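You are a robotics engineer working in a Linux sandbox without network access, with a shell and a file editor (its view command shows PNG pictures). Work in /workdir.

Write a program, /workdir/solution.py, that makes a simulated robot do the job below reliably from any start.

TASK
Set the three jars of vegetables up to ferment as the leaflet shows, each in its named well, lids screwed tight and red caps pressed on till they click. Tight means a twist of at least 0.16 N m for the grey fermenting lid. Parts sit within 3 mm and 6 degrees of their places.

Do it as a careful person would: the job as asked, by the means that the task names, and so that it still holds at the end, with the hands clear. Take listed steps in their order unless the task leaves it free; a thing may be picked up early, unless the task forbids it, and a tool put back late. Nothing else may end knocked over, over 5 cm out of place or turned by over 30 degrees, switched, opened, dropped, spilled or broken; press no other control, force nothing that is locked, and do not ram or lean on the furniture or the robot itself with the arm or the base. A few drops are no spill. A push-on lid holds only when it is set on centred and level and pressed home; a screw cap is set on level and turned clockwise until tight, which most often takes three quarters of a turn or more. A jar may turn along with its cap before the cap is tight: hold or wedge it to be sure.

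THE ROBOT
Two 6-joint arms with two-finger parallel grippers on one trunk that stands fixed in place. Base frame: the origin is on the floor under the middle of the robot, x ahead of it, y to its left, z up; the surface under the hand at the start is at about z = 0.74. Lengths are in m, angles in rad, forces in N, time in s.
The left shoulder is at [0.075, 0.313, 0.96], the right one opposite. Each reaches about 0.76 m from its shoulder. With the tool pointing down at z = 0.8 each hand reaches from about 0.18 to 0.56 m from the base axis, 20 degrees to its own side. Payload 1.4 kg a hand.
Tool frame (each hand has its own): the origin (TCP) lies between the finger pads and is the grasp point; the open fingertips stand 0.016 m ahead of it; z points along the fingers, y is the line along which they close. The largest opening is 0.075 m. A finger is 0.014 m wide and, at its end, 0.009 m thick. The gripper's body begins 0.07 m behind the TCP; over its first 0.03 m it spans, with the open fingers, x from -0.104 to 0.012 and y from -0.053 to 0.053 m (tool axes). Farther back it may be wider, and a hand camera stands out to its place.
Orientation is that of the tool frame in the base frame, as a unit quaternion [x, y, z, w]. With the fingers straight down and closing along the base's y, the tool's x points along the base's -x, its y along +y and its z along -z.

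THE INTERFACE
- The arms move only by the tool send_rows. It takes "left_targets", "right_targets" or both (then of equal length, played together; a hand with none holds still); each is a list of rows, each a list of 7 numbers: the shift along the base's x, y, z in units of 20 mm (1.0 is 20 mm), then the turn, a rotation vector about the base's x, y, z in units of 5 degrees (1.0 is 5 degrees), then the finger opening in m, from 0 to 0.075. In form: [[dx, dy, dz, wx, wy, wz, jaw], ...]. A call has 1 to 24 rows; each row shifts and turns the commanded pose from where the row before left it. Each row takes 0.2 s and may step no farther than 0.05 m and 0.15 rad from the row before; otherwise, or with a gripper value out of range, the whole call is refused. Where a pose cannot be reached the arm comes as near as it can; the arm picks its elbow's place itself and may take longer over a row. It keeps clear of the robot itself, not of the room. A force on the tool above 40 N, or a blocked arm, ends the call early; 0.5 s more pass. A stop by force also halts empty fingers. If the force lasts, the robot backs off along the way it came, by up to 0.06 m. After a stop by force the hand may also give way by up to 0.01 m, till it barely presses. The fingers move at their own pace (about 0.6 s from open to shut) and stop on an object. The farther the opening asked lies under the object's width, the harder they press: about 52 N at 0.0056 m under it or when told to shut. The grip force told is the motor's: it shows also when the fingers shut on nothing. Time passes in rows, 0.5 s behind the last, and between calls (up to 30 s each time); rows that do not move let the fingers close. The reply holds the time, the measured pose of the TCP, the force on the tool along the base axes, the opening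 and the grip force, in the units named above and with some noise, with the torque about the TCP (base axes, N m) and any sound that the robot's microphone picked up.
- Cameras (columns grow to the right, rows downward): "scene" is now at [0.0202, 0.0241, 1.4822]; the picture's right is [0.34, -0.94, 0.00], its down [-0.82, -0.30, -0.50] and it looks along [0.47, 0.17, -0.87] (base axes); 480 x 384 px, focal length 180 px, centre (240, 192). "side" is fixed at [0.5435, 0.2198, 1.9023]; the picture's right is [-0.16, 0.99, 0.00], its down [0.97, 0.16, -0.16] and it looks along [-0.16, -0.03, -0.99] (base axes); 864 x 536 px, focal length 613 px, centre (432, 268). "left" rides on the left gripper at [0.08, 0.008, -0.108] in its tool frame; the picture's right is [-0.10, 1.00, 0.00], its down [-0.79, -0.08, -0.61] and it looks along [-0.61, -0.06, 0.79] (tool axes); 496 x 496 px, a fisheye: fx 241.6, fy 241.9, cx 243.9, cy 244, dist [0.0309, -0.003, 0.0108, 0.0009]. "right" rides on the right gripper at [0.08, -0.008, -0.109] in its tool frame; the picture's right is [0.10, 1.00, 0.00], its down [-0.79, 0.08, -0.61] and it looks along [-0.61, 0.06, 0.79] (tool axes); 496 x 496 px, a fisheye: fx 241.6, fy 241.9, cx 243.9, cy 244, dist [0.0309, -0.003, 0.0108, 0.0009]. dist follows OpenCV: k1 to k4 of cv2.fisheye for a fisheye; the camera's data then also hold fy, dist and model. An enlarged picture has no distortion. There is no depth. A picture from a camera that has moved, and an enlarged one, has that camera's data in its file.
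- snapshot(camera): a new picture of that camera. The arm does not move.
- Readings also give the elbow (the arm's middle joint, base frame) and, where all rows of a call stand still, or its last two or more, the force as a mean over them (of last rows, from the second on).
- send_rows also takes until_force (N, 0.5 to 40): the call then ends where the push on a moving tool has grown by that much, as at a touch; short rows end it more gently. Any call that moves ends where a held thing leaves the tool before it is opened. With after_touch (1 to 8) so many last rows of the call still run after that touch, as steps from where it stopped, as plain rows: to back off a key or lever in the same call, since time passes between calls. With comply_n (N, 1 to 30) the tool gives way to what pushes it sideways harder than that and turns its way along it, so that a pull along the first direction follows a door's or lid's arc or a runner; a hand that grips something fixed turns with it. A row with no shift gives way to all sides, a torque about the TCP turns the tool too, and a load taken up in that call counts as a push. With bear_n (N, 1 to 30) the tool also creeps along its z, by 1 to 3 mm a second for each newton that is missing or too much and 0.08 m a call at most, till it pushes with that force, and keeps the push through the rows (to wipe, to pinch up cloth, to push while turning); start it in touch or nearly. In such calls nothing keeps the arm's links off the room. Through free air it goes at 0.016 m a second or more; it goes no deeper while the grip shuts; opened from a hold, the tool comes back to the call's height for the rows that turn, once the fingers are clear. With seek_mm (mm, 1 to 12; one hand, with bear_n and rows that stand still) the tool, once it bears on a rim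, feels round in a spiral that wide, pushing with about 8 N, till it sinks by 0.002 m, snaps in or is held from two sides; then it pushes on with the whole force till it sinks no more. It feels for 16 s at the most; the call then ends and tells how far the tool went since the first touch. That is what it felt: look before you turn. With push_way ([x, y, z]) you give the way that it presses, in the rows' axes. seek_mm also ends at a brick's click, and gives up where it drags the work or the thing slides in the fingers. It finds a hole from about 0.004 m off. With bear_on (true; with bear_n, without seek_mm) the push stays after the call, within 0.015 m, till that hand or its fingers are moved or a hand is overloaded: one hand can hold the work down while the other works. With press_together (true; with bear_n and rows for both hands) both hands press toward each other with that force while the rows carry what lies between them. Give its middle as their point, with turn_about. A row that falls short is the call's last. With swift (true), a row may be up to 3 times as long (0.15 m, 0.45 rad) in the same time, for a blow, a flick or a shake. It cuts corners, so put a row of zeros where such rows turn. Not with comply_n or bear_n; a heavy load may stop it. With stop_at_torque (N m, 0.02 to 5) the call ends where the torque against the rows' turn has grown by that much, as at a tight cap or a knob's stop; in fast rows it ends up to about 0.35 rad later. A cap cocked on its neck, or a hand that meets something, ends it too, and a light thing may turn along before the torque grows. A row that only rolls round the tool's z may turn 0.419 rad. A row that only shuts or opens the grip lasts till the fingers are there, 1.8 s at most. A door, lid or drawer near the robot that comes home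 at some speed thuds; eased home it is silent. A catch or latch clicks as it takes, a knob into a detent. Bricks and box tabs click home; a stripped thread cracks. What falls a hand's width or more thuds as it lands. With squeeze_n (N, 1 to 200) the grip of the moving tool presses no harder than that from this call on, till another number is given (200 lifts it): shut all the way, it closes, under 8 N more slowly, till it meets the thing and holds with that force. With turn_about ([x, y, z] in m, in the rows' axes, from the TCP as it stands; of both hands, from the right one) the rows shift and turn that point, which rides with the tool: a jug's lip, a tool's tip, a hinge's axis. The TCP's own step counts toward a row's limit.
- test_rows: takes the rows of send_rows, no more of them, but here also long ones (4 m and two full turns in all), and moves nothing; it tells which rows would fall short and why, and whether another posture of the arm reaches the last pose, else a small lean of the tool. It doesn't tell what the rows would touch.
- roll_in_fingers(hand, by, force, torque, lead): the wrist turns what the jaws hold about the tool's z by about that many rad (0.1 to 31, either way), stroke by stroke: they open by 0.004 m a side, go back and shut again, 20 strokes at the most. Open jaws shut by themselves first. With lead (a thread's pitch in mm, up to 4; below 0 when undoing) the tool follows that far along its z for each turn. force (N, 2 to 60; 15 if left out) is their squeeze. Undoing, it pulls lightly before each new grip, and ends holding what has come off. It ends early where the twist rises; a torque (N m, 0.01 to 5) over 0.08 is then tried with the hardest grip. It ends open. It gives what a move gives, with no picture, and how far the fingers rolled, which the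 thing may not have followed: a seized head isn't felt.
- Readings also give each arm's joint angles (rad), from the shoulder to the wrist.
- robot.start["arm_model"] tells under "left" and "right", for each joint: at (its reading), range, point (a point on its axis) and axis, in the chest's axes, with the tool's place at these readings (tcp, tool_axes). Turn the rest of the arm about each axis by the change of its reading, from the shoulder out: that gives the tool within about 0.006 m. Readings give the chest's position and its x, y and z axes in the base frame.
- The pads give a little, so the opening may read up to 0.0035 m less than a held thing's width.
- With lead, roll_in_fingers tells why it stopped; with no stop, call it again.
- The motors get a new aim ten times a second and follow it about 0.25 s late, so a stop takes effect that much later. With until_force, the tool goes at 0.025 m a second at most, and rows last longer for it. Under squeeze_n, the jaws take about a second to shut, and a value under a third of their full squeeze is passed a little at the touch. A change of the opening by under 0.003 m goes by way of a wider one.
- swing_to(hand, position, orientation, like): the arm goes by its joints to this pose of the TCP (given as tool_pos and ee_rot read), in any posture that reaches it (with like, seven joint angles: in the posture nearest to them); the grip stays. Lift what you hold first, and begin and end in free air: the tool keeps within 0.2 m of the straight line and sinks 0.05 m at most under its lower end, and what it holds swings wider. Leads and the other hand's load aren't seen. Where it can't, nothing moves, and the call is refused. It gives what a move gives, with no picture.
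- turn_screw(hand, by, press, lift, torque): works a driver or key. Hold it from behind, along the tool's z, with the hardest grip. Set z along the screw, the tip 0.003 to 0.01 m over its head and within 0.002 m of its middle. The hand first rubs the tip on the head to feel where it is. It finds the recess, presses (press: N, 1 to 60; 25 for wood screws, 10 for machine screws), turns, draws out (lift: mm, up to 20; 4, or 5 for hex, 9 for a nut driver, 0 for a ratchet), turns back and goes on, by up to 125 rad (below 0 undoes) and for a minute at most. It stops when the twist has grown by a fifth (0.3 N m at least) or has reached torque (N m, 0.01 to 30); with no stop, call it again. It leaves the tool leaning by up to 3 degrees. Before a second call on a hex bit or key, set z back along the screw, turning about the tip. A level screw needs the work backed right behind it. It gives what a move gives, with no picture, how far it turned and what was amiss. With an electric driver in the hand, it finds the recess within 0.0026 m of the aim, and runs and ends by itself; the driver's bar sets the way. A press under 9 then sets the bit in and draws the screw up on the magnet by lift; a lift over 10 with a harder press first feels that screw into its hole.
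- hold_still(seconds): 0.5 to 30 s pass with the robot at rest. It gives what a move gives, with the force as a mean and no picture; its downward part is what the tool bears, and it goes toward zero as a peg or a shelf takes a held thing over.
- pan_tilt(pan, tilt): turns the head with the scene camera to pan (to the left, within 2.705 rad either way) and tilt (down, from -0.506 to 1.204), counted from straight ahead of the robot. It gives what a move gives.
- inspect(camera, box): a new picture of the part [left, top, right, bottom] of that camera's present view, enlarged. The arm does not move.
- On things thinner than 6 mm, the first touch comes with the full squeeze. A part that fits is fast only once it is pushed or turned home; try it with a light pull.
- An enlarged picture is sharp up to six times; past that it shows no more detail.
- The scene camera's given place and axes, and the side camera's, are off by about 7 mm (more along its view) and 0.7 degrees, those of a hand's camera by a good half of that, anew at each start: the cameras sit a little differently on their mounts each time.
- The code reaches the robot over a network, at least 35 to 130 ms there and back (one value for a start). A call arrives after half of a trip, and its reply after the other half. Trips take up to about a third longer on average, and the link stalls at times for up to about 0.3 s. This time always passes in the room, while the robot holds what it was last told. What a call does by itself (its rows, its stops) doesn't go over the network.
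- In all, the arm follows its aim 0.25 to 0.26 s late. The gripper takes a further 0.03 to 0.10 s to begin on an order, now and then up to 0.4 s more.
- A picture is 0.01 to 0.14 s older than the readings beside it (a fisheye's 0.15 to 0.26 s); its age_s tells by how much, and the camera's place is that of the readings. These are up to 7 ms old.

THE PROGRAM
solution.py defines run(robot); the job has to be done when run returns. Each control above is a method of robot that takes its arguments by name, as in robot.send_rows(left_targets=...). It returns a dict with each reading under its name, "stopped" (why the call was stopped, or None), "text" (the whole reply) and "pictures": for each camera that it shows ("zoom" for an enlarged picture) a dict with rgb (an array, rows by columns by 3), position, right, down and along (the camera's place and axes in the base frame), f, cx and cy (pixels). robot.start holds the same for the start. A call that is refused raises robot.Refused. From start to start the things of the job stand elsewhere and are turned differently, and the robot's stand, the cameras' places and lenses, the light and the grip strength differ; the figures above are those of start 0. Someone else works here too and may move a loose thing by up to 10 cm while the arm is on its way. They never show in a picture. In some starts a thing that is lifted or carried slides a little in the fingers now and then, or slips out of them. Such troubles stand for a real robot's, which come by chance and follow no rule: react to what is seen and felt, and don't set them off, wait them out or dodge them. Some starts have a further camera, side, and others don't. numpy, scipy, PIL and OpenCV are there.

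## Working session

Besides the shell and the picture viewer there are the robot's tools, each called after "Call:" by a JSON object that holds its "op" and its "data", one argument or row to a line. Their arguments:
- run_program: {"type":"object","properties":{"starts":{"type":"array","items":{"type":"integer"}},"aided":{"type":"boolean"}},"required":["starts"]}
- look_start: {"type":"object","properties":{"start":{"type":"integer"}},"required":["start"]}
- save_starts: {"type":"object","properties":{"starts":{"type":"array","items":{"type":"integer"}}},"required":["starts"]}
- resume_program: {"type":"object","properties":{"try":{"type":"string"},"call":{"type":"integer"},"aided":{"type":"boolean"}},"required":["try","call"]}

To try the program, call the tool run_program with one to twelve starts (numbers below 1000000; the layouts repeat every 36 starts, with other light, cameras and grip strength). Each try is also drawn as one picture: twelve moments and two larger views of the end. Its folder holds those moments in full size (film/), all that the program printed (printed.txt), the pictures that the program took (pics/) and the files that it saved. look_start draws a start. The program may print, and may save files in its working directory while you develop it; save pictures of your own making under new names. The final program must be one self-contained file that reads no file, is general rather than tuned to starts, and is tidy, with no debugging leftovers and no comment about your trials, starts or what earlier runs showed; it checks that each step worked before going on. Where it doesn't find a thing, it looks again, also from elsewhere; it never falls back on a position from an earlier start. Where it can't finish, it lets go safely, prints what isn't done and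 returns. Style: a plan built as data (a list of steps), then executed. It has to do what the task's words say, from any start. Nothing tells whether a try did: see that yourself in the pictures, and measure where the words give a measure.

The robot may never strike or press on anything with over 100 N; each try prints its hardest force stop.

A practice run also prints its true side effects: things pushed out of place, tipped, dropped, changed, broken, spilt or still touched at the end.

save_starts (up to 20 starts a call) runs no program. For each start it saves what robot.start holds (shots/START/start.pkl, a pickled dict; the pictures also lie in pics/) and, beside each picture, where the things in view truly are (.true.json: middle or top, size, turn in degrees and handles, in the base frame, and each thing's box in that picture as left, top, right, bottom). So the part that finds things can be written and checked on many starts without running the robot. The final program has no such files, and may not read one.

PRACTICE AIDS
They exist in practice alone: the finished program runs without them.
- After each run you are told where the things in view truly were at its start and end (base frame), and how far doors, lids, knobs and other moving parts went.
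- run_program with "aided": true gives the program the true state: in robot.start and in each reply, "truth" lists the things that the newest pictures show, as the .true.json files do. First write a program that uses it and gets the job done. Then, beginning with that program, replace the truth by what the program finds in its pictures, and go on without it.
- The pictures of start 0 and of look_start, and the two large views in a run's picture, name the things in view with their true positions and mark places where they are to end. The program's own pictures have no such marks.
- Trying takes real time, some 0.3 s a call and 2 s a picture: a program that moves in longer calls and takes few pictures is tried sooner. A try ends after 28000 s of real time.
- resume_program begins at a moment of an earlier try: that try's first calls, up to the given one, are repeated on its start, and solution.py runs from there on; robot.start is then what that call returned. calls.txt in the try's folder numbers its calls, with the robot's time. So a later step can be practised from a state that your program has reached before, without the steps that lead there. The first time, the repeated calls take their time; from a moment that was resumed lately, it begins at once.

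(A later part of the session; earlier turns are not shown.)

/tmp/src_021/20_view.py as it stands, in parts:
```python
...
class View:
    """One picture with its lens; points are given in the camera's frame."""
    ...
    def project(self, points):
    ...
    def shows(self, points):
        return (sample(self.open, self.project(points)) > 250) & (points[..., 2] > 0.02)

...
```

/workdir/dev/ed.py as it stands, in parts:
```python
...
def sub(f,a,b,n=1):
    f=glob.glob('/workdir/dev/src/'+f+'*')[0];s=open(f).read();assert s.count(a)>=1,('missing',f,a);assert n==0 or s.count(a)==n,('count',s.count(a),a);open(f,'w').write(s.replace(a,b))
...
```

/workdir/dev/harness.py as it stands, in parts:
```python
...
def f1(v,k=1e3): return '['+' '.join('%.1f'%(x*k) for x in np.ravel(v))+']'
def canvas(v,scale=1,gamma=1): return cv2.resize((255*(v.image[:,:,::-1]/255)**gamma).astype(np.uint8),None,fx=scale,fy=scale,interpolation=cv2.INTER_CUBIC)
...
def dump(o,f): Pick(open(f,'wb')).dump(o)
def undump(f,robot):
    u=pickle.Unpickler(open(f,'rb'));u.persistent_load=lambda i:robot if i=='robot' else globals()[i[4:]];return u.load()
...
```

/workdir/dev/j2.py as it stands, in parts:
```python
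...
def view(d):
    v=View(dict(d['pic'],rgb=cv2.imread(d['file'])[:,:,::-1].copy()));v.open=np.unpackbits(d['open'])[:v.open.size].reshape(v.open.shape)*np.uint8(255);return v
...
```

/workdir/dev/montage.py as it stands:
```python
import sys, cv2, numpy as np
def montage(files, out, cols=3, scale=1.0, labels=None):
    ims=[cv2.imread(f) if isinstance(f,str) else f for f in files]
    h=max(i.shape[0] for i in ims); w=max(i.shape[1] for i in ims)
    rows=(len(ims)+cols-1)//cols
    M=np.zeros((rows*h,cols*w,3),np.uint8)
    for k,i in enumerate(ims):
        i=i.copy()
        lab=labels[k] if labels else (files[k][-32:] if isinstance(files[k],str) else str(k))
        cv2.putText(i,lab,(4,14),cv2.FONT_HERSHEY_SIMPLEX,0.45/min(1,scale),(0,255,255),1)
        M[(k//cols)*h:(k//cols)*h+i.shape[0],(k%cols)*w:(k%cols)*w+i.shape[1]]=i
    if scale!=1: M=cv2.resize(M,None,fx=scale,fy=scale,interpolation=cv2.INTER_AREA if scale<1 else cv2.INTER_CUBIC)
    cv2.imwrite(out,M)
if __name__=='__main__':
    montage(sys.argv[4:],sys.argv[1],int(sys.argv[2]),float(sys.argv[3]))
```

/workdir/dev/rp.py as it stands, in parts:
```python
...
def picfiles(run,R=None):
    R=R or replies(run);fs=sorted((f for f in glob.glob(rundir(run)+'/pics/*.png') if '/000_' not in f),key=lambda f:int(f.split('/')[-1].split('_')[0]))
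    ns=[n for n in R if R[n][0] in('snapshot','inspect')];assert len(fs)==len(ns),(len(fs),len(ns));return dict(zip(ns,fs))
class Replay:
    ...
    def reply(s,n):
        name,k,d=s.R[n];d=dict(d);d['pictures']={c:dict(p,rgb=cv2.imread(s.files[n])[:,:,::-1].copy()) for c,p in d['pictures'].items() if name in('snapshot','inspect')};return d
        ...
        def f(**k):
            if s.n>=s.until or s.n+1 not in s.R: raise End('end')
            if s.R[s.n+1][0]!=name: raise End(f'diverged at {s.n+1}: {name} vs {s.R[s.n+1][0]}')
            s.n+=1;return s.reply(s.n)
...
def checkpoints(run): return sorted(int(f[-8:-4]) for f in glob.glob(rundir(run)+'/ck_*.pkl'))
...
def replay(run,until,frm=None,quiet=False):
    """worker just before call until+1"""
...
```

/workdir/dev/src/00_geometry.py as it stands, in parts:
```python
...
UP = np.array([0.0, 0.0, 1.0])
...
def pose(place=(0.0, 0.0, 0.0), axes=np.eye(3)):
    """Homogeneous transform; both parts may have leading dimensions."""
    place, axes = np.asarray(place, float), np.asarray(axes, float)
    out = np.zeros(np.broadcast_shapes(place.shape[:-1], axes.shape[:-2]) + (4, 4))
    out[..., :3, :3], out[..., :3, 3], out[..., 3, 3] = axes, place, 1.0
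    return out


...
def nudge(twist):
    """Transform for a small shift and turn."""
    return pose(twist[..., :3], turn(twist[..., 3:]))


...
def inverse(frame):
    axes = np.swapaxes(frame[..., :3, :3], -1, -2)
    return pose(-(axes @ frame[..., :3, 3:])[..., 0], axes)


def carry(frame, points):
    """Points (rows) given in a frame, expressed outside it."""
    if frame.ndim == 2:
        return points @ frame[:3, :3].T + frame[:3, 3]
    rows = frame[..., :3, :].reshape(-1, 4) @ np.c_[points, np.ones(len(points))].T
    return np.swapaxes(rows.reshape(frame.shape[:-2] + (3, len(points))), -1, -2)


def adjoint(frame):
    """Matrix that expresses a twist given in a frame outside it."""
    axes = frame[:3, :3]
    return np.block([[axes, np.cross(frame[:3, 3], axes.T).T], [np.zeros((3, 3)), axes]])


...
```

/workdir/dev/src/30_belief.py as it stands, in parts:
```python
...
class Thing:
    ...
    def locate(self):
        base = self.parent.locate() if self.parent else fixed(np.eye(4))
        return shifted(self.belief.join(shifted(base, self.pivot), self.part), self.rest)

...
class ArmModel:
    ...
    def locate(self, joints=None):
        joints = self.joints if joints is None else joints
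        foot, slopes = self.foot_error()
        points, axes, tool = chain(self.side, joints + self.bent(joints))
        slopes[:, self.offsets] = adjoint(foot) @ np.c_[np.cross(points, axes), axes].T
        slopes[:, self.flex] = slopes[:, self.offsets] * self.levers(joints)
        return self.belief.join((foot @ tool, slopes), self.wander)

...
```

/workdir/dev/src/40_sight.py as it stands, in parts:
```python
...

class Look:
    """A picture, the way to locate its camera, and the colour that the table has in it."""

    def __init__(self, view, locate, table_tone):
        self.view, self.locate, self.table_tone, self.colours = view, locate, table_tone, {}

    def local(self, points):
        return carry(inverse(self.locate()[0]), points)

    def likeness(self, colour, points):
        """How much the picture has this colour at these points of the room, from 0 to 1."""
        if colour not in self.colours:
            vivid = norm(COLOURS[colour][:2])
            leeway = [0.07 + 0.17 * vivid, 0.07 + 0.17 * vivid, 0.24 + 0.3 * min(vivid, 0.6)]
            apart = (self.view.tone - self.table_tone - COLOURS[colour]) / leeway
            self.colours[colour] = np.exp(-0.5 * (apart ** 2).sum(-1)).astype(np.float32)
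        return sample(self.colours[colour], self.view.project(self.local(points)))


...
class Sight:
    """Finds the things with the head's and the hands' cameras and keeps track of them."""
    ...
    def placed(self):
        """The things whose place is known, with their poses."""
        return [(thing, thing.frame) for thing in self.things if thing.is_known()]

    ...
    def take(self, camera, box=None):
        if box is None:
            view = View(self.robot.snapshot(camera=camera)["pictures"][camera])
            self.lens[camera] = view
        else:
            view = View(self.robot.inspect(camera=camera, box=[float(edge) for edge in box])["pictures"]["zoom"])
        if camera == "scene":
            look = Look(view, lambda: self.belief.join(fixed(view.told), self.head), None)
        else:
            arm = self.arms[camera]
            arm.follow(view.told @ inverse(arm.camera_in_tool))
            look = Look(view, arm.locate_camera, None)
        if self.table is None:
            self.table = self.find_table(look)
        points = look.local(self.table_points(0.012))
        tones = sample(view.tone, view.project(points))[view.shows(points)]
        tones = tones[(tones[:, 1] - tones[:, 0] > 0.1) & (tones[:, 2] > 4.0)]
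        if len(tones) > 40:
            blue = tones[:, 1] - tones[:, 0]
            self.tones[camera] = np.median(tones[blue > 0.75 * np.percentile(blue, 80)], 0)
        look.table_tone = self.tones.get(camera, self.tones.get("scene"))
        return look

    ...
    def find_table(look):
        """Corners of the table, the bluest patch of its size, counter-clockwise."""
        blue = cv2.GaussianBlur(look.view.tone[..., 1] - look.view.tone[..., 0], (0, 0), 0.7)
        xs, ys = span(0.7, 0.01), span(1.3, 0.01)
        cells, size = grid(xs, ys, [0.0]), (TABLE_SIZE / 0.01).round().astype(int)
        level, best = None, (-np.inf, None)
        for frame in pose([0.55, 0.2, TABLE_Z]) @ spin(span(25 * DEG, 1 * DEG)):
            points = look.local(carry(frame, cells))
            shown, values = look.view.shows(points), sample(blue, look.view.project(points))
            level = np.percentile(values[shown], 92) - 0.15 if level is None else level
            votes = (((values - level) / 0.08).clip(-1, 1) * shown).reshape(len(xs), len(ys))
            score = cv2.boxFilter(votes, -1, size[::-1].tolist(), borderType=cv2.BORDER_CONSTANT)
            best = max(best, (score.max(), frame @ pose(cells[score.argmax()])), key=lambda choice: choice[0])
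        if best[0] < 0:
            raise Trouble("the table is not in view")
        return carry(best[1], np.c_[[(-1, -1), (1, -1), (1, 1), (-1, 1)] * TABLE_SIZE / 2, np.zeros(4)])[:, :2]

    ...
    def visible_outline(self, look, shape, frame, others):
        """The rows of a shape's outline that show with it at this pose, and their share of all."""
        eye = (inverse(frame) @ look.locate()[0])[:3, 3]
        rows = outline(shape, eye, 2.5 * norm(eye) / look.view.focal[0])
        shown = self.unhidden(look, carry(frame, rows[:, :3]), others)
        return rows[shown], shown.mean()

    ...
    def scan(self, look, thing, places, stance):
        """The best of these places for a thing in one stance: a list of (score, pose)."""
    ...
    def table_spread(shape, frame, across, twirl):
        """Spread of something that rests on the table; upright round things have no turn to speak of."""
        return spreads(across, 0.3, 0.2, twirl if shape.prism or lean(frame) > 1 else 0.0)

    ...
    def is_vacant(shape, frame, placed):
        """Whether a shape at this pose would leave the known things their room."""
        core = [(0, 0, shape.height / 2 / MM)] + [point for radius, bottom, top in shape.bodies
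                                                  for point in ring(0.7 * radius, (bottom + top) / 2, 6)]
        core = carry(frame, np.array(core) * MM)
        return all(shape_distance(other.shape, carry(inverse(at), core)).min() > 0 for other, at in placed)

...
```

View /tmp/m.png

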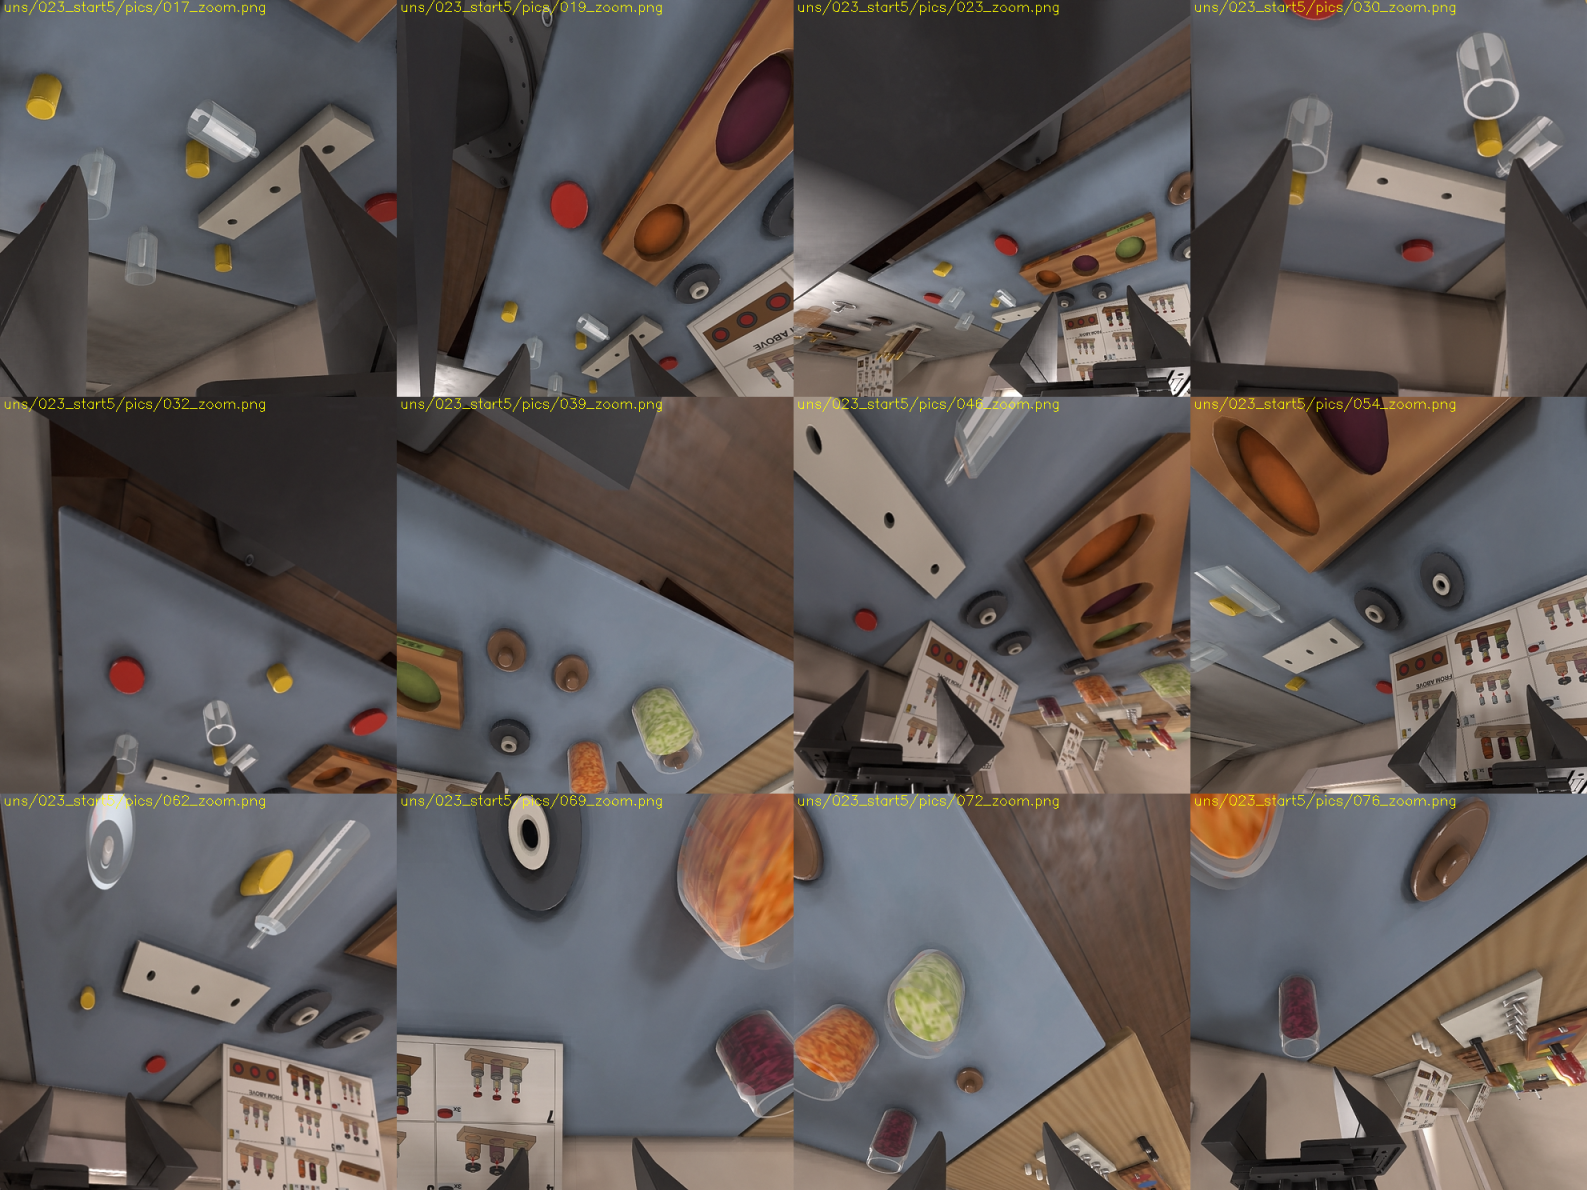

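```bash
cd /workdir/dev; cat src/60_planner.py
```

```text
# ---------------------------------------------------------------------------- planning

# Balls (x, y, z, radius) in mm that fill out a finger, and the rest of the hand with its camera.
FINGER_BALLS = ((3, 3.5, 12.5, 3.5), (-3, 3.5, 12.5, 3.5), (2.5, 4, 3, 4), (-6, 4, 3, 4), (-14, 4, 3, 4), (2, 4.5, -9, 4.5),
                (-11, 4.5, -9, 4.5), (-24, 4.5, -9, 4.5), (0, 7, -22, 7), (-19, 7, -22, 7), (-39, 6, -22, 6), (-3, 10, -36, 10),
                (-25, 10, -36, 10), (-47, 9, -36, 9), (-68, 7, -36, 7), (-7, 15, -52, 15), (-35, 15, -52, 15),
                (-64, 14, -54, 14), (-93, 12, -56, 12))
HAND_BALLS = (*((x, y, -74, 18) for x in (-88, -60, -32, -5) for y in (-38, -13, 13, 38)), (-44, 0, -110, 31), (-44, 0, -140, 31),
              (-44, 0, -175, 36), (5, 0, -122, 14), (30, 0, -122, 12), (55, 0, -122, 12), (83, 0, -123, 18))


def room_from_robot(side, points):
    """Distance from points to the shelf that carries the arms and to the foot of this arm."""
    x, y, z = np.moveaxis(points, -1, 0)
    shelf = np.stack([x - 0.172, abs(y) - 0.44, abs(z - 0.849) - 0.019], -1)
    foot = np.stack([np.hypot(x - ARM_FOOT[side][0], y - ARM_FOOT[side][1]) - 0.068, abs(z - 0.96) - 0.1], -1)
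    return np.minimum(*(norm(over.clip(0), axis=-1) + over.max(-1).clip(None, 0) for over in (shelf, foot)))


@dataclass(frozen=True)
class Part:
    """How one kind of part is held and where it goes; heights are in the frame of what it goes onto."""
    kind: str
    onto: str
    width: float       # between the fingers
    grasp: float       # height of the grasp point on the part
    mouth: float       # where its foot first meets what it goes onto
    release: float     # where its foot is when it is pressed or let go
    seat: float        # where its foot ends up
    leeway: float      # how freely the hand may lean while it fits the part
    press: float       # force that seats it; none if it is let go just over its place
    wider: float       # how far the fingers open to let it go
    play: tuple        # how closely it then sits: across and up in mm, tilt in degrees
    short: float = 0   # how far the grasp point stays short of the part's axis

    @property
    def opening(self):
        return min(self.width + 0.02, WIDE_OPEN)

    @property
    def hover(self):
        """How far over its grasp the open hand is clear of the part."""
        return max(SHAPES[self.kind].height - self.grasp, 0.016) + 0.024

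    def held_at(self, heading, tilt):
        """The tool's pose in the frame of the part that it holds."""
        return spin(heading) @ pose([-self.short, 0, self.grasp], pointing(0.0, tilt)) @ pose(-GRASP_POINT)


PARTS = {part.kind: part for part in (
    Part("jar", "well", 0.0573, 0.074, 0.0177, 0.0, 0.0, 40 * DEG, 4.0, 0.015, (1.2, 0.3, 0.2)),
    Part("weight", "jar", 0.0137, 0.025, 0.105, 0.076, 0.072, 20 * DEG, 0.0, 0.005, (1.0, 1.0, 1.0)),
    Part("lid", "jar", 0.0594, 0.009, 0.105, 0.095, 0.092, 15 * DEG, 8.0, 0.015, (0.4, 1.0, 0.4)),
    Part("airlock", "lid", 0.0338, 0.054, 0.028, 0.015, 0.013, 18 * DEG, 15.0, 0.015, (0.5, 1.5, 1.0)),
    Part("float", "airlock", 0.021, 0.026, 0.068, 0.050, 0.025, 30 * DEG, 0.0, 0.008, (1.5, 1.0, 1.0)),
    Part("cap", "airlock", 0.0408, 0.0085, 0.068, 0.061, 0.059, 20 * DEG, 20.0, 0.015, (0.5, 1.5, 1.0)))}
# At the end of its reach, the arm takes a part high up and with the very tips, just to bring it nearer.
FAR_GRIPS = {kind: replace(PARTS[kind], short=0.005, **grip) for kind, grip in (
    ("jar", {"grasp": 0.078}), ("weight", {}), ("lid", {"width": 0.022, "grasp": 0.024}),
    ("airlock", {"grasp": 0.062}), ("float", {}), ("cap", {}))}
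THREAD_PITCH, TURN_STEP = 0.003, 0.09
TIGHT_TWIST = 0.3      # as read, with the wrist's own friction in it
WEDGING_PRESS = 30.0   # keeps a jar from turning with its lid
TILTS = np.arange(-60, 81, 5) * DEG
FAR_TILTS = np.arange(40, 81, 1.5) * DEG
BEST_TILT = 14 * DEG


def tilt_and_heading(tool):
    """What pointing() would need to give these tool axes."""
    return np.arctan2(-tool[2, 0], -tool[2, 2]), np.arctan2(-tool[0, 1], tool[1, 1])


@dataclass
class Move:
    """One carrying of a part: by which arm, held how, and to which spot of the table, if not home."""
    cost: float
    arm: Arm
    thing: Thing
    part: Part
    grasp: np.ndarray
    spot: np.ndarray = None


class Planner:
    """Chooses grasps and ways that reach and keep clear of all that is known."""

    FAR = 0.06

    def __init__(self, sight):
        self.sight, self.grudges = sight, []

    def obstacles(self, *but):
        return [(thing.shape, frame) for thing, frame in self.sight.placed()
                if thing not in but and thing.kind != "well" and not thing.in_hand()]

    def obstacles_later(self, thing):
        """What will stand in the way when it is a thing's turn."""
        kinds = list(PARTS)[:list(PARTS).index(thing.kind) + 1]
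        obstacles = self.obstacles(thing, *(other for kind in kinds[:-1] for other in self.sight.all(kind)))
        for well in self.sight.all("well"):
            frames = {"well": well.frame}
            for kind in kinds:
                frames[kind] = raised(frames[PARTS[kind].onto], PARTS[kind].seat)
                obstacles.append((SHAPES[kind], frames[kind]))
        return obstacles

    def gaps(self, arm, joints, opening, obstacles, load=None):
        """The least room round hand, arm and load at each of these joints."""
        links, tool = arm.links_at(joints)
        fingers, hand = np.array(FINGER_BALLS), np.array(HAND_BALLS) * MM
        load = np.zeros((0, 3)) if load is None else load
        centres = np.r_[on_finger(fingers[:, :3], opening, 1), on_finger(fingers[:, :3], opening, -1), hand[:, :3], load]
        _, axes, told_tool = chain(arm.side, joints)
        from_robot = room_from_robot(arm.side, carry(told_tool, centres))
        motor = links[:, 4] + 0.06 * axes[:, 4]
        forearm = np.linspace(links[:, 3], links[:, 2], 7, axis=1)
        centres = np.concatenate([carry(tool, centres), motor[:, None], forearm], 1)
        radii = np.r_[np.tile(fingers[:, 3] * MM, 2), hand[:, 3], np.zeros(len(load)), np.full(8, 0.037)]
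        at_tips = np.r_[np.tile(fingers[:, 2] > 0, 2), np.zeros(len(radii) - 2 * len(fingers))]
        far_edge = self.sight.table[np.argsort(self.sight.table[:, 0])[2:]]
        wall = np.interp(centres[..., 1], *far_edge[np.argsort(far_edge[:, 1])].T[::-1]) + 0.01 - centres[..., 0]
        room = (np.minimum(centres[..., 2] - TABLE_Z + 0.008 * at_tips, wall) - radii).clip(None, self.FAR)
        room[:, :-8] = np.minimum(room[:, :-8], from_robot - radii[:-8])
        for shape, frame in obstacles:
            hull = carry(frame, hull_of(shape))
            low, high = hull.min(0) - self.FAR, hull.max(0) + self.FAR
            near = (centres[..., 2] < high[2]) & (abs(centres[..., 0] - (low[0] + high[0]) / 2) < (high[0] - low[0]) / 2) \
                & (abs(centres[..., 1] - (low[1] + high[1]) / 2) < (high[1] - low[1]) / 2)
            distance = shape_distance(shape, carry(inverse(frame), centres[near])) - radii[np.nonzero(near)[1]]
            room[near] = np.minimum(room[near], distance)
        return room.min(1)

    def costs(self, arm, tools, heights, opening, obstacles, fold=0.0, press=0.0):
        """What it costs to have the tool at these poses and these heights over them; inf where it can't.

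        An arm whose elbow folds by less than fold is unsteady.
        """
        joints = arm.joints_for(raised(tools[..., None, :, :], heights))
        room = joint_room(joints).min(-1)
        cost = 6 * (0.15 - room).clip(0) + 0.12 * abs(joints[..., 0, 4:]).sum(-1)
        cost += 10 * (fold + FOREARM_BEND - joints[..., 0, 2]).clip(0) ** 2
        if press:
            cost += 6 * (0.03 - joint_room(joints[..., 0, :] + arm.straining(joints[..., 0, :], press))).clip(0)
        for side, tool in self.grudges:
            apart = norm((tools - tool)[..., :3, :] * [[1.3, 1.3, 1.3, 30], [1.3, 1.3, 1.3, 30], [1.3, 1.3, 1.3, 0]], axis=(-2, -1))
            cost += 2.0 * np.exp(-apart ** 2) * (side == arm.side)
        cost[room < 0] = np.inf
        able = np.isfinite(cost)
        if able.any():
            gap = self.gaps(arm, joints[able].reshape(-1, 6), opening, obstacles).reshape(-1, len(heights)).min(1)
            cost[able] += np.where(gap > 1.5 * MM, 1.5 * (1 - gap / 0.012).clip(0) ** 2, np.inf)
        return cost

    def headings(self, arm, frame):
        """Headings round a part, in its frame, from which the fingers close level."""
        if lean(frame) > 1:
            return np.arctan2(frame[2, 1], frame[2, 0]) + np.array([0, np.pi])
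        away = frame[:3, :3].T @ (frame[:3, 3] - ARM_FOOT[arm.side])
        return np.arctan2(away[1], away[0]) + np.radians([0, 7, -7, *range(15, 136, 15), *range(-15, -136, -15)])

    def grasps(self, arm, thing, frame, part=None, tilts=None, obstacles=None):
        """For each tilt, the cost and the grasp that are best to take a thing from this pose or leave it there."""
        part = part or PARTS[thing.kind]
        tilts = tilts if tilts is not None else FAR_TILTS if part.short else TILTS
        grasps = part.held_at(self.headings(arm, frame)[None], tilts[:, None])
        heights = np.linspace(0, part.hover, 3)
        cost = self.costs(arm, frame @ grasps, heights, part.opening, obstacles or self.obstacles(thing), 0.65)
        best = np.arange(len(tilts)), cost.argmin(1)
        return cost[best] + ((tilts - BEST_TILT) / (70 * DEG)) ** 2, grasps[best]

    def fittings(self, arm, thing, base, tilts=TILTS):
        """For each tilt, the cost and the grasp that are best to fit a part onto its base."""
        part = PARTS[thing.kind]
        grasps = part.held_at(self.headings(arm, base.frame)[None], tilts[:, None])
        low = max(part.release, part.mouth - part.grasp + 0.014)
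        heights = np.array([low, (low + part.mouth) / 2 + 0.012, part.mouth + 0.025])
        opening = min(part.width + 0.012, WIDE_OPEN)
        cost = self.costs(arm, base.frame @ grasps, heights, opening, self.obstacles(thing), 1.0, part.press)
        best = np.arange(len(tilts)), cost.argmin(1)
        return cost[best] + ((tilts - BEST_TILT) / part.leeway) ** 2, grasps[best]

    def ease(self, arm, joints, lid):
        """How far a hand on a lid is from a joint's end, a stretched elbow or a neighbour; it is steady above zero."""
        room = np.minimum(joint_room(joints), joint_room(joints + arm.straining(joints, WEDGING_PRESS)) + 0.03)
        gaps = self.gaps(arm, joints, WIDE_OPEN, self.obstacles(lid))
        return np.min([3 * (room - 0.08), joints[:, 2] - FOREARM_BEND - 0.65, 100 * (gaps - 0.003)], 0)

    def stroke(self, arm, lid):
        """The grasp from which the hand can turn a lid the farthest clockwise, and the least ease on that way."""
        away = lid.frame[:3, 3] - ARM_FOOT[arm.side]
        headings = np.arctan2(away[1], away[0]) - span(100 * DEG, 10 * DEG)
        tilts = np.radians([8, 14, 20, 26, 32, 38, 44])
        grasps = PARTS["lid"].held_at(headings[None], tilts[:, None])
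        ease = self.ease(arm, arm.joints_for(pose(lid.frame[:3, 3]) @ grasps).reshape(-1, 6), lid).reshape(len(tilts), -1)
        level = min(max(ease[:, first:first + 7].min(1).max() for first in range(len(headings) - 6)), 0.0)
        if level < -0.35:
            raise Trouble("there is no room to turn the lid")
        widths = np.stack([(ease[:, first:] >= level).cumprod(1).sum(1) for first in range(len(headings))], 1)
        merit = widths * (1 - abs(tilts[:, None] - BEST_TILT))
        return grasps.reshape(-1, 4, 4)[merit.argmax()], level

    def free_spots(self, thing, taker, giver, obstacles, tilt=0.0):
        """Free spots of the table, those first that the taker and the giver, leaning so, reach most easily."""
        spots = self.sight.table_points(0.015, 0.05)
        away = [(spots - ARM_FOOT[arm.side]) * [1, 1, 0] for arm in (taker, giver)]
        before = spots - 0.15 * unit(away[1]) + (0.08 * np.cos(tilt) - 0.03) * UP
        room, camera_room = np.min([shape_distance(shape, carry(inverse(frame), np.r_[spots + 0.01 * UP, before]))
                                    for shape, frame in obstacles], 0).reshape(2, -1)
        room -= thing.shape.bodies[-1][0] * MM
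        cost = 25 * (0.07 - room).clip(0) + 6 * (abs(norm(away[0], axis=1) - 0.41) - 0.07).clip(0)
        cost += 3 * (abs(norm(away[1], axis=1) - 0.4 - 0.15 * tilt) - 0.08).clip(0)
        cost += 60 * (0.035 - camera_room).clip(0) * (tilt > 0.7)
        cost += 10 * (0.28 - spots[:, 0]).clip(0) + 0.5 * norm(spots - thing.middle, axis=1)
        chosen = []
        for index in np.argsort(cost):
            if room[index] > 0.022 and len(chosen) < 8 and all(norm(spots[index] - spot) > 0.05 for spot in chosen):
                chosen.append(spots[index])
        return chosen

    def relays(self, giver, thing, part, picks, taker, onward=0.0, later=()):
        """Moves that take a thing, with these costs and grasps, to spots where the taker can get it."""
        tilt = tilt_and_heading(picks[1][picks[0].argmin()])[0]
        for spot in self.free_spots(thing, taker, giver, self.obstacles(thing) + list(later), tilt):
            again = (self.grasps(taker, thing, pose(spot), obstacles=later)[0] + onward).min()
            there = picks[0] + self.grasps(giver, thing, pose(spot), part)[0]
            yield Move(there.min() + again, giver, thing, part, picks[1][there.argmin()], spot)

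    def best_move(self, things, base):
        """The easiest next move toward having one of these like things on the base."""
        arms, part = list(self.sight.arms.values()), PARTS[things[0].kind]
        fits = {arm: self.fittings(arm, things[0], base) for arm in arms}
        taker = min(arms, key=lambda arm: fits[arm][0].min())
        if things[0].parent is base:
            cost, grasps = fits[taker]
            return Move(cost.min(), taker, things[0], part, grasps[cost.argmin()])
        moves, picks = [], {}
        for thing, arm in itertools.product(things, arms):
            cost, grasps = picks[arm, thing, part] = self.grasps(arm, thing, thing.frame)
            both = cost + fits[arm][0]
            moves.append(Move(both.min(), arm, thing, part, grasps[both.argmin()]))
            if cost.min() > 2.0 and lean(thing.frame) < 1:
                cost, grasps = self.grasps(arm, thing, thing.frame, FAR_GRIPS[part.kind])
                picks[arm, thing, FAR_GRIPS[part.kind]] = cost + 0.7, grasps
        onward = fits[taker][0] + 1.0 + 0.6 * (part.kind == "airlock")
        for way, pick in sorted(picks.items(), key=lambda entry: entry[1][0].min()):
            if pick[0].min() + onward.min() < min(move.cost for move in moves):
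                moves += self.relays(*way, pick, taker, onward)
        return min(moves, key=lambda move: move.cost)

    def way_out(self, thing):
        """A move that takes a thing from where the growing stacks would hem it in, if it needs one."""
        arms, later = list(self.sight.arms.values()), self.obstacles_later(thing)
        places = pose(0.009 * np.array(ring(1, 0, 4))) @ thing.frame
        hemmed, place = max(((min(self.grasps(arm, thing, place, obstacles=later)[0].min() for arm in arms), place)
                             for place in places), key=lambda entry: entry[0])
        if hemmed < 1.6 or min(self.grasps(arm, thing, place)[0].min() for arm in arms) + 0.8 >= hemmed:
            return None
        moves = [move for arm in arms for picks in [self.grasps(arm, thing, thing.frame)] if picks[0].min() < hemmed - 0.8
                 for move in self.relays(arm, thing, PARTS[thing.kind], picks, self.sight.arms["left"], later=later)]
        return min((move for move in moves if move.cost < hemmed), key=lambda move: move.cost, default=None)

    def viewpoint(self, point):
        """An arm and a pose of its tool from which the hand's camera looks down on a point of the table."""
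        best = np.inf, None, None
        for arm in self.sight.arms.values():
            tilts = np.radians([15, 25, 5, 35, 45, -5, -15])
            tools = pose(point, pointing(self.headings(arm, pose(point))[None], tilts[:, None])) @ pose(-0.2 * UP)
            cost = self.costs(arm, tools, np.array([-0.02, 0.0]), WIDE_OPEN, self.obstacles(), 0.5) + abs(tilts[:, None] - BEST_TILT)
            best = min(best, (cost.min(), arm, tools.reshape(-1, 4, 4)[cost.argmin()]), key=lambda choice: choice[0])
        return best[1:]

    def route(self, arm, goal, tolerance=0.016):
        """Corners of a way to these joints that keeps clear, rising and drawing in as needed."""
        obstacles, opening, load = self.obstacles(), max(arm.opening, arm.jaw), None
        if arm.held:
            load = carry(inverse(arm.frame) @ arm.held.frame, hull_of(arm.held.shape))
        ends = np.array([arm.joints, goal])
        end_gaps = self.gaps(arm, ends, opening, obstacles, load)
        end_tools = arm.links_at(ends)[1]
        wanted = 0.022 + (0.0 if arm.side in self.sight.aimed else 0.03)

        def lack(start, end):
            joints = np.linspace(start, end, int(abs(end - start).max() / 0.035) + 3)
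            tools = arm.links_at(joints)[1]
            gone = norm(tools[:, None, :3, 3] - end_tools[:, :3, 3], axis=2)
            need = np.minimum((end_gaps - 0.002 + 0.2 * gone).min(1), wanted)
            spill = 0.0
            if arm.held and arm.held.kind == "jar":
                spill = 0.1 * (lean(tools @ inverse(arm.frame) @ arm.held.frame).max() - 0.2)
            return max((need - self.gaps(arm, joints, opening, obstacles, load)).max(), spill, 0.0)

        def lifts(end, tool):
            inward = unit((ARM_FOOT[arm.side] - tool[:3, 3]) * [1, 1, 0])
            steps = grid([0.03, 0.06, 0.1, 0.14, 0.19], [0, 0.05, 0.1, 0.17]) @ np.array([UP, inward])
            joints = arm.joints_for(pose(steps) @ tool)
            able = joint_room(joints) > 0.02
            return [(0.0, 0.0, end)] + [(lack(end, lift), norm(step), lift) for lift, step in zip(joints[able], steps[able])]

        pairs = itertools.product(*(lifts(end, tool) for end, tool in zip(ends, end_tools)))
        best = np.inf, None
        for up, down in sorted(pairs, key=lambda pair: 50 * max(pair[0][0], pair[1][0]) + pair[0][1] + pair[1][1]):
            if max(up[0], down[0]) < best[0]:
                best = min(best, (max(up[0], down[0], lack(up[2], down[2])), [up[2], down[2], goal]), key=lambda way: way[0])
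            if best[0] < 0.001:
                break
        if best[0] > tolerance:
            raise Hindered(f"the {arm.side} arm finds no clear way")
        return best[1]
```

```bash
cd /workdir/dev; python - <<'E'
from ed import *
sub('40','''        tones = tones[(tones[:, 1] - tones[:, 0] > 0.1) & (tones[:, 2] > 4.0)]
        if len(tones) > 40:
            blue = tones[:, 1] - tones[:, 0]
            self.tones[camera] = np.median(tones[blue > 0.75 * np.percentile(blue, 80)], 0)
''','''        tones = tones[(tones[:, 2] > 3.9) & (blueness(tones) > blueness(self.tones.get(camera, np.array([1, 0]))) - 0.15)]
        if len(tones) > 40:
            self.tones[camera] = np.median(tones[blueness(tones) > np.percentile(blueness(tones), 80) - 0.06], 0)
''')
sub('40','''        blue = cv2.GaussianBlur(look.view.tone[..., 1] - look.view.tone[..., 0], (0, 0), 0.7)''','''        blue = cv2.GaussianBlur(blueness(look.view.tone), (0, 0), 0.7)''')
sub('40','''class Look:
''','''def blueness(tones):
    return tones[..., 1] - tones[..., 0]


class Look:
''')
E
cat ed.py; cat > /tmp/t.py <<'E'
import sys;sys.path.insert(0,'/workdir/dev')
from rp import *
import rp,glob
rp.LOG=open(os.devnull,'w')
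for r in sorted(glob.glob('/workdir/runs/02[013]_start*')):
    try:
        c=checkpoints(r)[-1];W,plan=undump(f'{r}/ck_{c:04d}.pkl',None)
    except Exception as e: print(r,repr(e)[:80]);continue
    print(r[-11:],{k:v.round(2).tolist() for k,v in W.sight.tones.items()})
E
python /tmp/t.py 2>&1 | sed -e 's/99999[0-9]*//g; s/00000[0-9]*//g'| tail -30
```

```text
import glob
def sub(f,a,b,n=1):
    f=glob.glob('/workdir/dev/src/'+f+'*')[0];s=open(f).read();assert s.count(a)>=1,('missing',f,a);assert n==0 or s.count(a)==n,('count',s.count(a),a);open(f,'w').write(s.replace(a,b))
def cut(f,a,b,new):
    """replace from the start of a up to the start of b"""
    f=glob.glob('/workdir/dev/src/'+f+'*')[0];s=open(f).read();assert s.count(a)==1,('count',s.count(a),a);i=s.index(a);j=s.index(b,i+1) if b else len(s);open(f,'w').write(s[:i]+new+s[j:])
/020_start0 {'scene': [-0.09, 0.1, 5.05], 'left': [-0.05, 0.1, 4.76], 'right': [-0.03, 0.09, 5.090000152587891]}
/020_start2 {'scene': [-0.09, 0.10, 5.05], 'left': [-0.09, 0.10, 4.71], 'right': [-0.10, 0.10, 4.739999771118164]}
/021_start1 {'scene': [-0.05, 0.05, 5.260000228881836], 'left': [-0.05, 0.07, 5.369999885559082]}
021_start12 {'scene': [-0.07, 0.11, 5.03], 'left': [-0.03, 0.09, 4.860000133514404], 'right': [-0.07, 0.11, 4.96]}
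021_start15 {'scene': [-0.14, 0.18, 4.69], 'left': [-0.10, 0.18, 4.84], 'right': [-0.1, 0.15, 4.80]}
/021_start3 {'scene': [-0.07, 0.1, 4.94], 'left': [-0.1, 0.12, 4.96999979019165], 'right': [-0.09, 0.10, 4.909999847412109]}
/021_start4 {'scene': [-0.11, 0.07, 4.9], 'left': [-0.1, 0.1, 4.76]}
/021_start5 {'scene': [-0.05, 0.09, 4.619999885559082], 'left': [-0.05, 0.07, 4.630000114440918], 'right': [-0.02, 0.07, 4.67]}
/021_start6 {'scene': [-0.05, 0.07, 5.21], 'left': [-0.03, 0.07, 4.96], 'right': [-0.02, 0.07, 5.130000114440918]}
/021_start7 {'scene': [-0.05, 0.07, 4.78000020980835], 'left': [-0.03, 0.07, 4.760000228881836], 'right': [-0.03, 0.07, 4.8]}
/021_start8 {'scene': [-0.09, 0.15, 4.630000114440918], 'right': [-0.10, 0.15, 4.71999979019165], 'left': [-0.07, 0.15, 4.739999771118164]}
/021_start9 {'scene': [-0.05, 0.11, 4.73], 'left': [-0.07, 0.11, 4.630000114440918], 'right': [-0.05, 0.09, 4.489999771118164]}
/023_start1 {'scene': [-0.05, 0.05, 5.260000228881836], 'left': [-0.05, 0.05, 5.110000133514404], 'right': [-0.05, 0.05, 5.050000190734863]}
023_start10 {}
023_start12 {'scene': [-0.07, 0.11, 5.03000020980835], 'left': [-0.03, 0.09, 4.909999847412109], 'right': [-0.07, 0.11, 4.889999866485596]}
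023_start15 {'scene': [-0.14, 0.18, 4.69], 'left': [-0.1, 0.18, 4.71999979019165], 'right': [-0.1, 0.17, 4.80]}
/023_start2 {'scene': [-0.09, 0.10, 5.070000171661377], 'left': [-0.09, 0.10, 4.78], 'right': [-0.10, 0.11, 4.71999979019165]}
/023_start4 {'scene': [-0.10, 0.07, 4.909999847412109], 'left': [-0.1, 0.1, 4.71], 'right': [-0.07, 0.09, 4.909999847412109]}
/023_start5 {'scene': [-0.05, 0.09, 4.630000114440918], 'left': [-0.05, 0.07, 4.550000190734863], 'right': [-0.03, 0.09, 4.73]}
/023_start6 {'scene': [-0.05, 0.07, 5.179999828338623], 'left': [-0.03, 0.07, 4.96999979019165], 'right': [-0.02, 0.07, 4.909999847412109]}
/023_start8 {'scene': [-0.09, 0.15, 4.65], 'left': [-0.07, 0.14, 4.75], 'right': [-0.11, 0.15, 4.9]}
/023_start9 {'scene': [-0.05, 0.1, 4.71999979019165], 'left': [-0.07, 0.10, 4.71], 'right': [-0.03, 0.07, 4.94]}
```

```bash
cd /workdir/dev; python - <<'E'
from ed import *
sub('40','''        tones = tones[(tones[:, 2] > 3.9) & (blueness(tones) > blueness(self.tones.get(camera, np.array([1, 0]))) - 0.15)]
''','''        least = blueness(self.tones[camera]) - 0.15 if camera in self.tones else -1.0
        tones = tones[(tones[:, 2] > 3.9) & (blueness(tones) > least)]
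''')
E
cat > l1.py <<'E'
import sys;sys.path.insert(0,'/workdir/dev')
from rp import *
import rp
rp.LOG=open(os.devnull,'w')
run='023_start5'
TRUE=np.array([.395,-.081,.757])
old=Sight.discover
def disc(s,looks,rests,wanted,trials):
    if wanted[0].kind=='airlock' and len(trials)>1:
        pl=trials[1][0];print('call',s.robot.n,'places',len(pl),'nearest',len(pl) and f1(norm(pl[:,:2]-TRUE[:2],axis=1).min()))
        finds=[(score,frame) for trial in trials for score,frame in s.scan(rests[0],wanted[0],*trial)]
        finds.sort(key=lambda f:-f[0]);placed=s.placed();sh=wanted[0].shape
        for score,frame in finds[:6]:
            about = adjoint(pose(axes=frame[:3, :3].T)) * s.table_spread(sh, frame, 4, 3)
            fit=s.fit(looks[0],wanted[0],frame,about@about.T,placed);F=frame@nudge(fit.twist)
            print('   %.2f'%score,f1(carry(F,.034*UP)-TRUE),f1(F[:3,2],1),'vac',s.is_vacant(sh,frame,placed),'share %.2f show %.2f'%(fit.share,s.visible_outline(looks[0],sh,frame,placed)[1]))
    return old(s,looks,rests,wanted,trials)
Sight.discover=disc
replay(run,61,0)
E
python l1.py 2>&1 | tail -70
```

```text
call 17 places 0 nearest 0
call 20 places 2428 nearest [116.0]
   0.29 [-162.0 148.8 -0.0] [-1.0 -0.0 -0.0] vac True share 0.18 show 0.97
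   0.29 [-162.3 204.6 -0.0] [-1.0 -0.0 -0.0] vac True share 0.16 show 1.00
   0.28 [-161.2 139.1 -0.0] [-1.0 -0.0 -0.0] vac True share 0.20 show 0.93
   0.27 [61.9 216.3 0.1] [0.9 -0.3 0.0] vac True share 0.27 show 1.00
   0.26 [-159.6 455.3 -0.0] [-1.0 0.1 -0.0] vac True share 0.24 show 0.79
   0.26 [-161.7 150.9 0.0] [-1.0 -0.0 -0.0] vac True share 0.21 show 0.99
call 27 places 2204 nearest [6.3]
   0.35 [-21.4 2.5 -0.0] [1.0 -0.2 0.0] vac True share 0.62 show 0.68
   0.31 [-21.6 2.0 0.0] [1.0 -0.1 -0.0] vac True share 0.58 show 0.71
   0.25 [-3.3 -1.2 0.0] [-1.0 0.2 -0.0] vac True share 0.63 show 0.74
   0.24 [-19.5 5.0 0.0] [1.0 0.2 -0.0] vac True share 0.45 show 0.63
   0.23 [-180.8 -39.6 -0.0] [1.0 0.0 0.0] vac True share 0.25 show 0.89
   0.23 [-3.3 0.1 0.0] [-1.0 0.1 0.0] vac True share 0.52 show 0.83
call 32 places 1194 nearest [368.5]
   0.19 [-61.4 638.5 -0.0] [-0.7 -0.8 -0.0] vac True share 0.26 show 1.00
   0.19 [23.7 584.2 -0.0] [1.0 -0.0 -0.0] vac False share 0.34 show 0.80
   0.19 [32.8 553.5 -0.0] [-0.3 1.0 -0.0] vac True share 0.26 show 1.00
   0.17 [13.5 554.9 0.0] [-0.0 -1.0 0.0] vac True share 0.26 show 1.00
   0.16 [47.0 592.7 0.0] [-1.0 0.1 0.0] vac False share 0.26 show 0.72
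   0.16 [-3.8 552.9 -0.0] [-0.0 -1.0 -0.0] vac True share 0.26 show 1.00
call 37 places 859 nearest [172.2]
   0.18 [248.3 54.6 0.0] [1.0 -0.3 0.0] vac True share 0.15 show 1.00
   0.16 [234.5 57.5 0.0] [1.0 -0.2 0.0] vac True share 0.17 show 1.00
call 43 places 696 nearest [164.9]
   0.23 [131.3 321.4 -0.0] [-0.8 -0.6 0.0] vac True share 0.23 show 1.00
   0.22 [99.4 290.3 0.0] [-0.3 -1.0 -0.0] vac False share 0.28 show 0.79
   0.19 [115.5 310.7 0.0] [0.8 0.6 -0.0] vac False share 0.22 show 1.00
   0.19 [129.4 321.2 0.0] [-0.7 -0.7 0.0] vac True share 0.29 show 1.00
   0.18 [123.0 301.5 -0.0] [0.8 0.5 -0.0] vac False share 0.23 show 0.97
   0.17 [97.4 289.4 -0.0] [-0.1 -1.0 -0.0] vac False share 0.36 show 0.88
call 49 places 493 nearest [188.8]
call 54 places 0 nearest 0
call 57 places 0 nearest 0
call 60 places 0 nearest 0
```

```bash
cd /workdir/dev; cat > l2.py <<'E'
import sys;sys.path.insert(0,'/workdir/dev')
from rp import *
import rp
rp.LOG=open(os.devnull,'w')
run='023_start5'
TRUE=np.array([.395,-.081,.757])
out=[]
old=Sight.observe
def obs(s,look,things):
    v=old(s,look,things)
    p=look.local(TRUE[None])
    if look.view.shows(p)[0]:
        res=look.view.focal[0]/norm(p[0])/1e3
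        out.append((s.robot.n,res,look.locate()[0],[(t.kind,F) for t,F in s.placed()],look.view.open.copy(),look.table_tone,s.table))
    return v
Sight.observe=obs
for a,b in [(0,61),(357,428),(645,761)]:
    try: replay(run,b,a)
    except Exception as e: print(repr(e))
pickle.dump(out,open('/tmp/lying.pkl','wb'))
print([(o[0],round(o[1],2)) for o in out])
F=picfiles(run);R=Replay(run);ims=[]
for o in sorted(out,key=lambda o:-o[1])[:24]:
    v=View(list(R.reply(o[0])['pictures'].values())[0]);c=v.project(carry(inverse(o[2]),TRUE));h=int(60*o[1])
    im=cv2.getRectSubPix(canvas(v),(2*h,2*h),tuple(map(float,c)));im=cv2.resize(im,(240,240));cv2.putText(im,'%d %.1f'%o[:2],(3,15),0,.5,(0,255,255));ims.append(im)
ims+=[0*ims[0]]*(-len(ims)%6)
cv2.imwrite('/tmp/m.png',np.vstack([np.hstack(ims[i:i+6]) for i in range(0,len(ims),6)]))
E
python l2.py 2>&1 | tail
```

```text
airlock for the carrot: no airlock is to be seen
[(6, np.float64(0.35)), (12, np.float64(0.72)), (12, np.float64(0.94)), (16, np.float64(0.65)), (19, np.float64(0.49)), (359, np.float64(1.21)), (370, np.float64(0.47)), (386, np.float64(0.84)), (394, np.float64(0.99)), (405, np.float64(0.87)), (415, np.float64(0.53)), (648, np.float64(1.05)), (658, np.float64(0.46)), (675, np.float64(1.54)), (676, np.float64(5.69)), (678, np.float64(7.29)), (684, np.float64(0.51)), (705, np.float64(0.47)), (720, np.float64(0.75)), (730, np.float64(1.19)), (749, np.float64(0.52))]
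```

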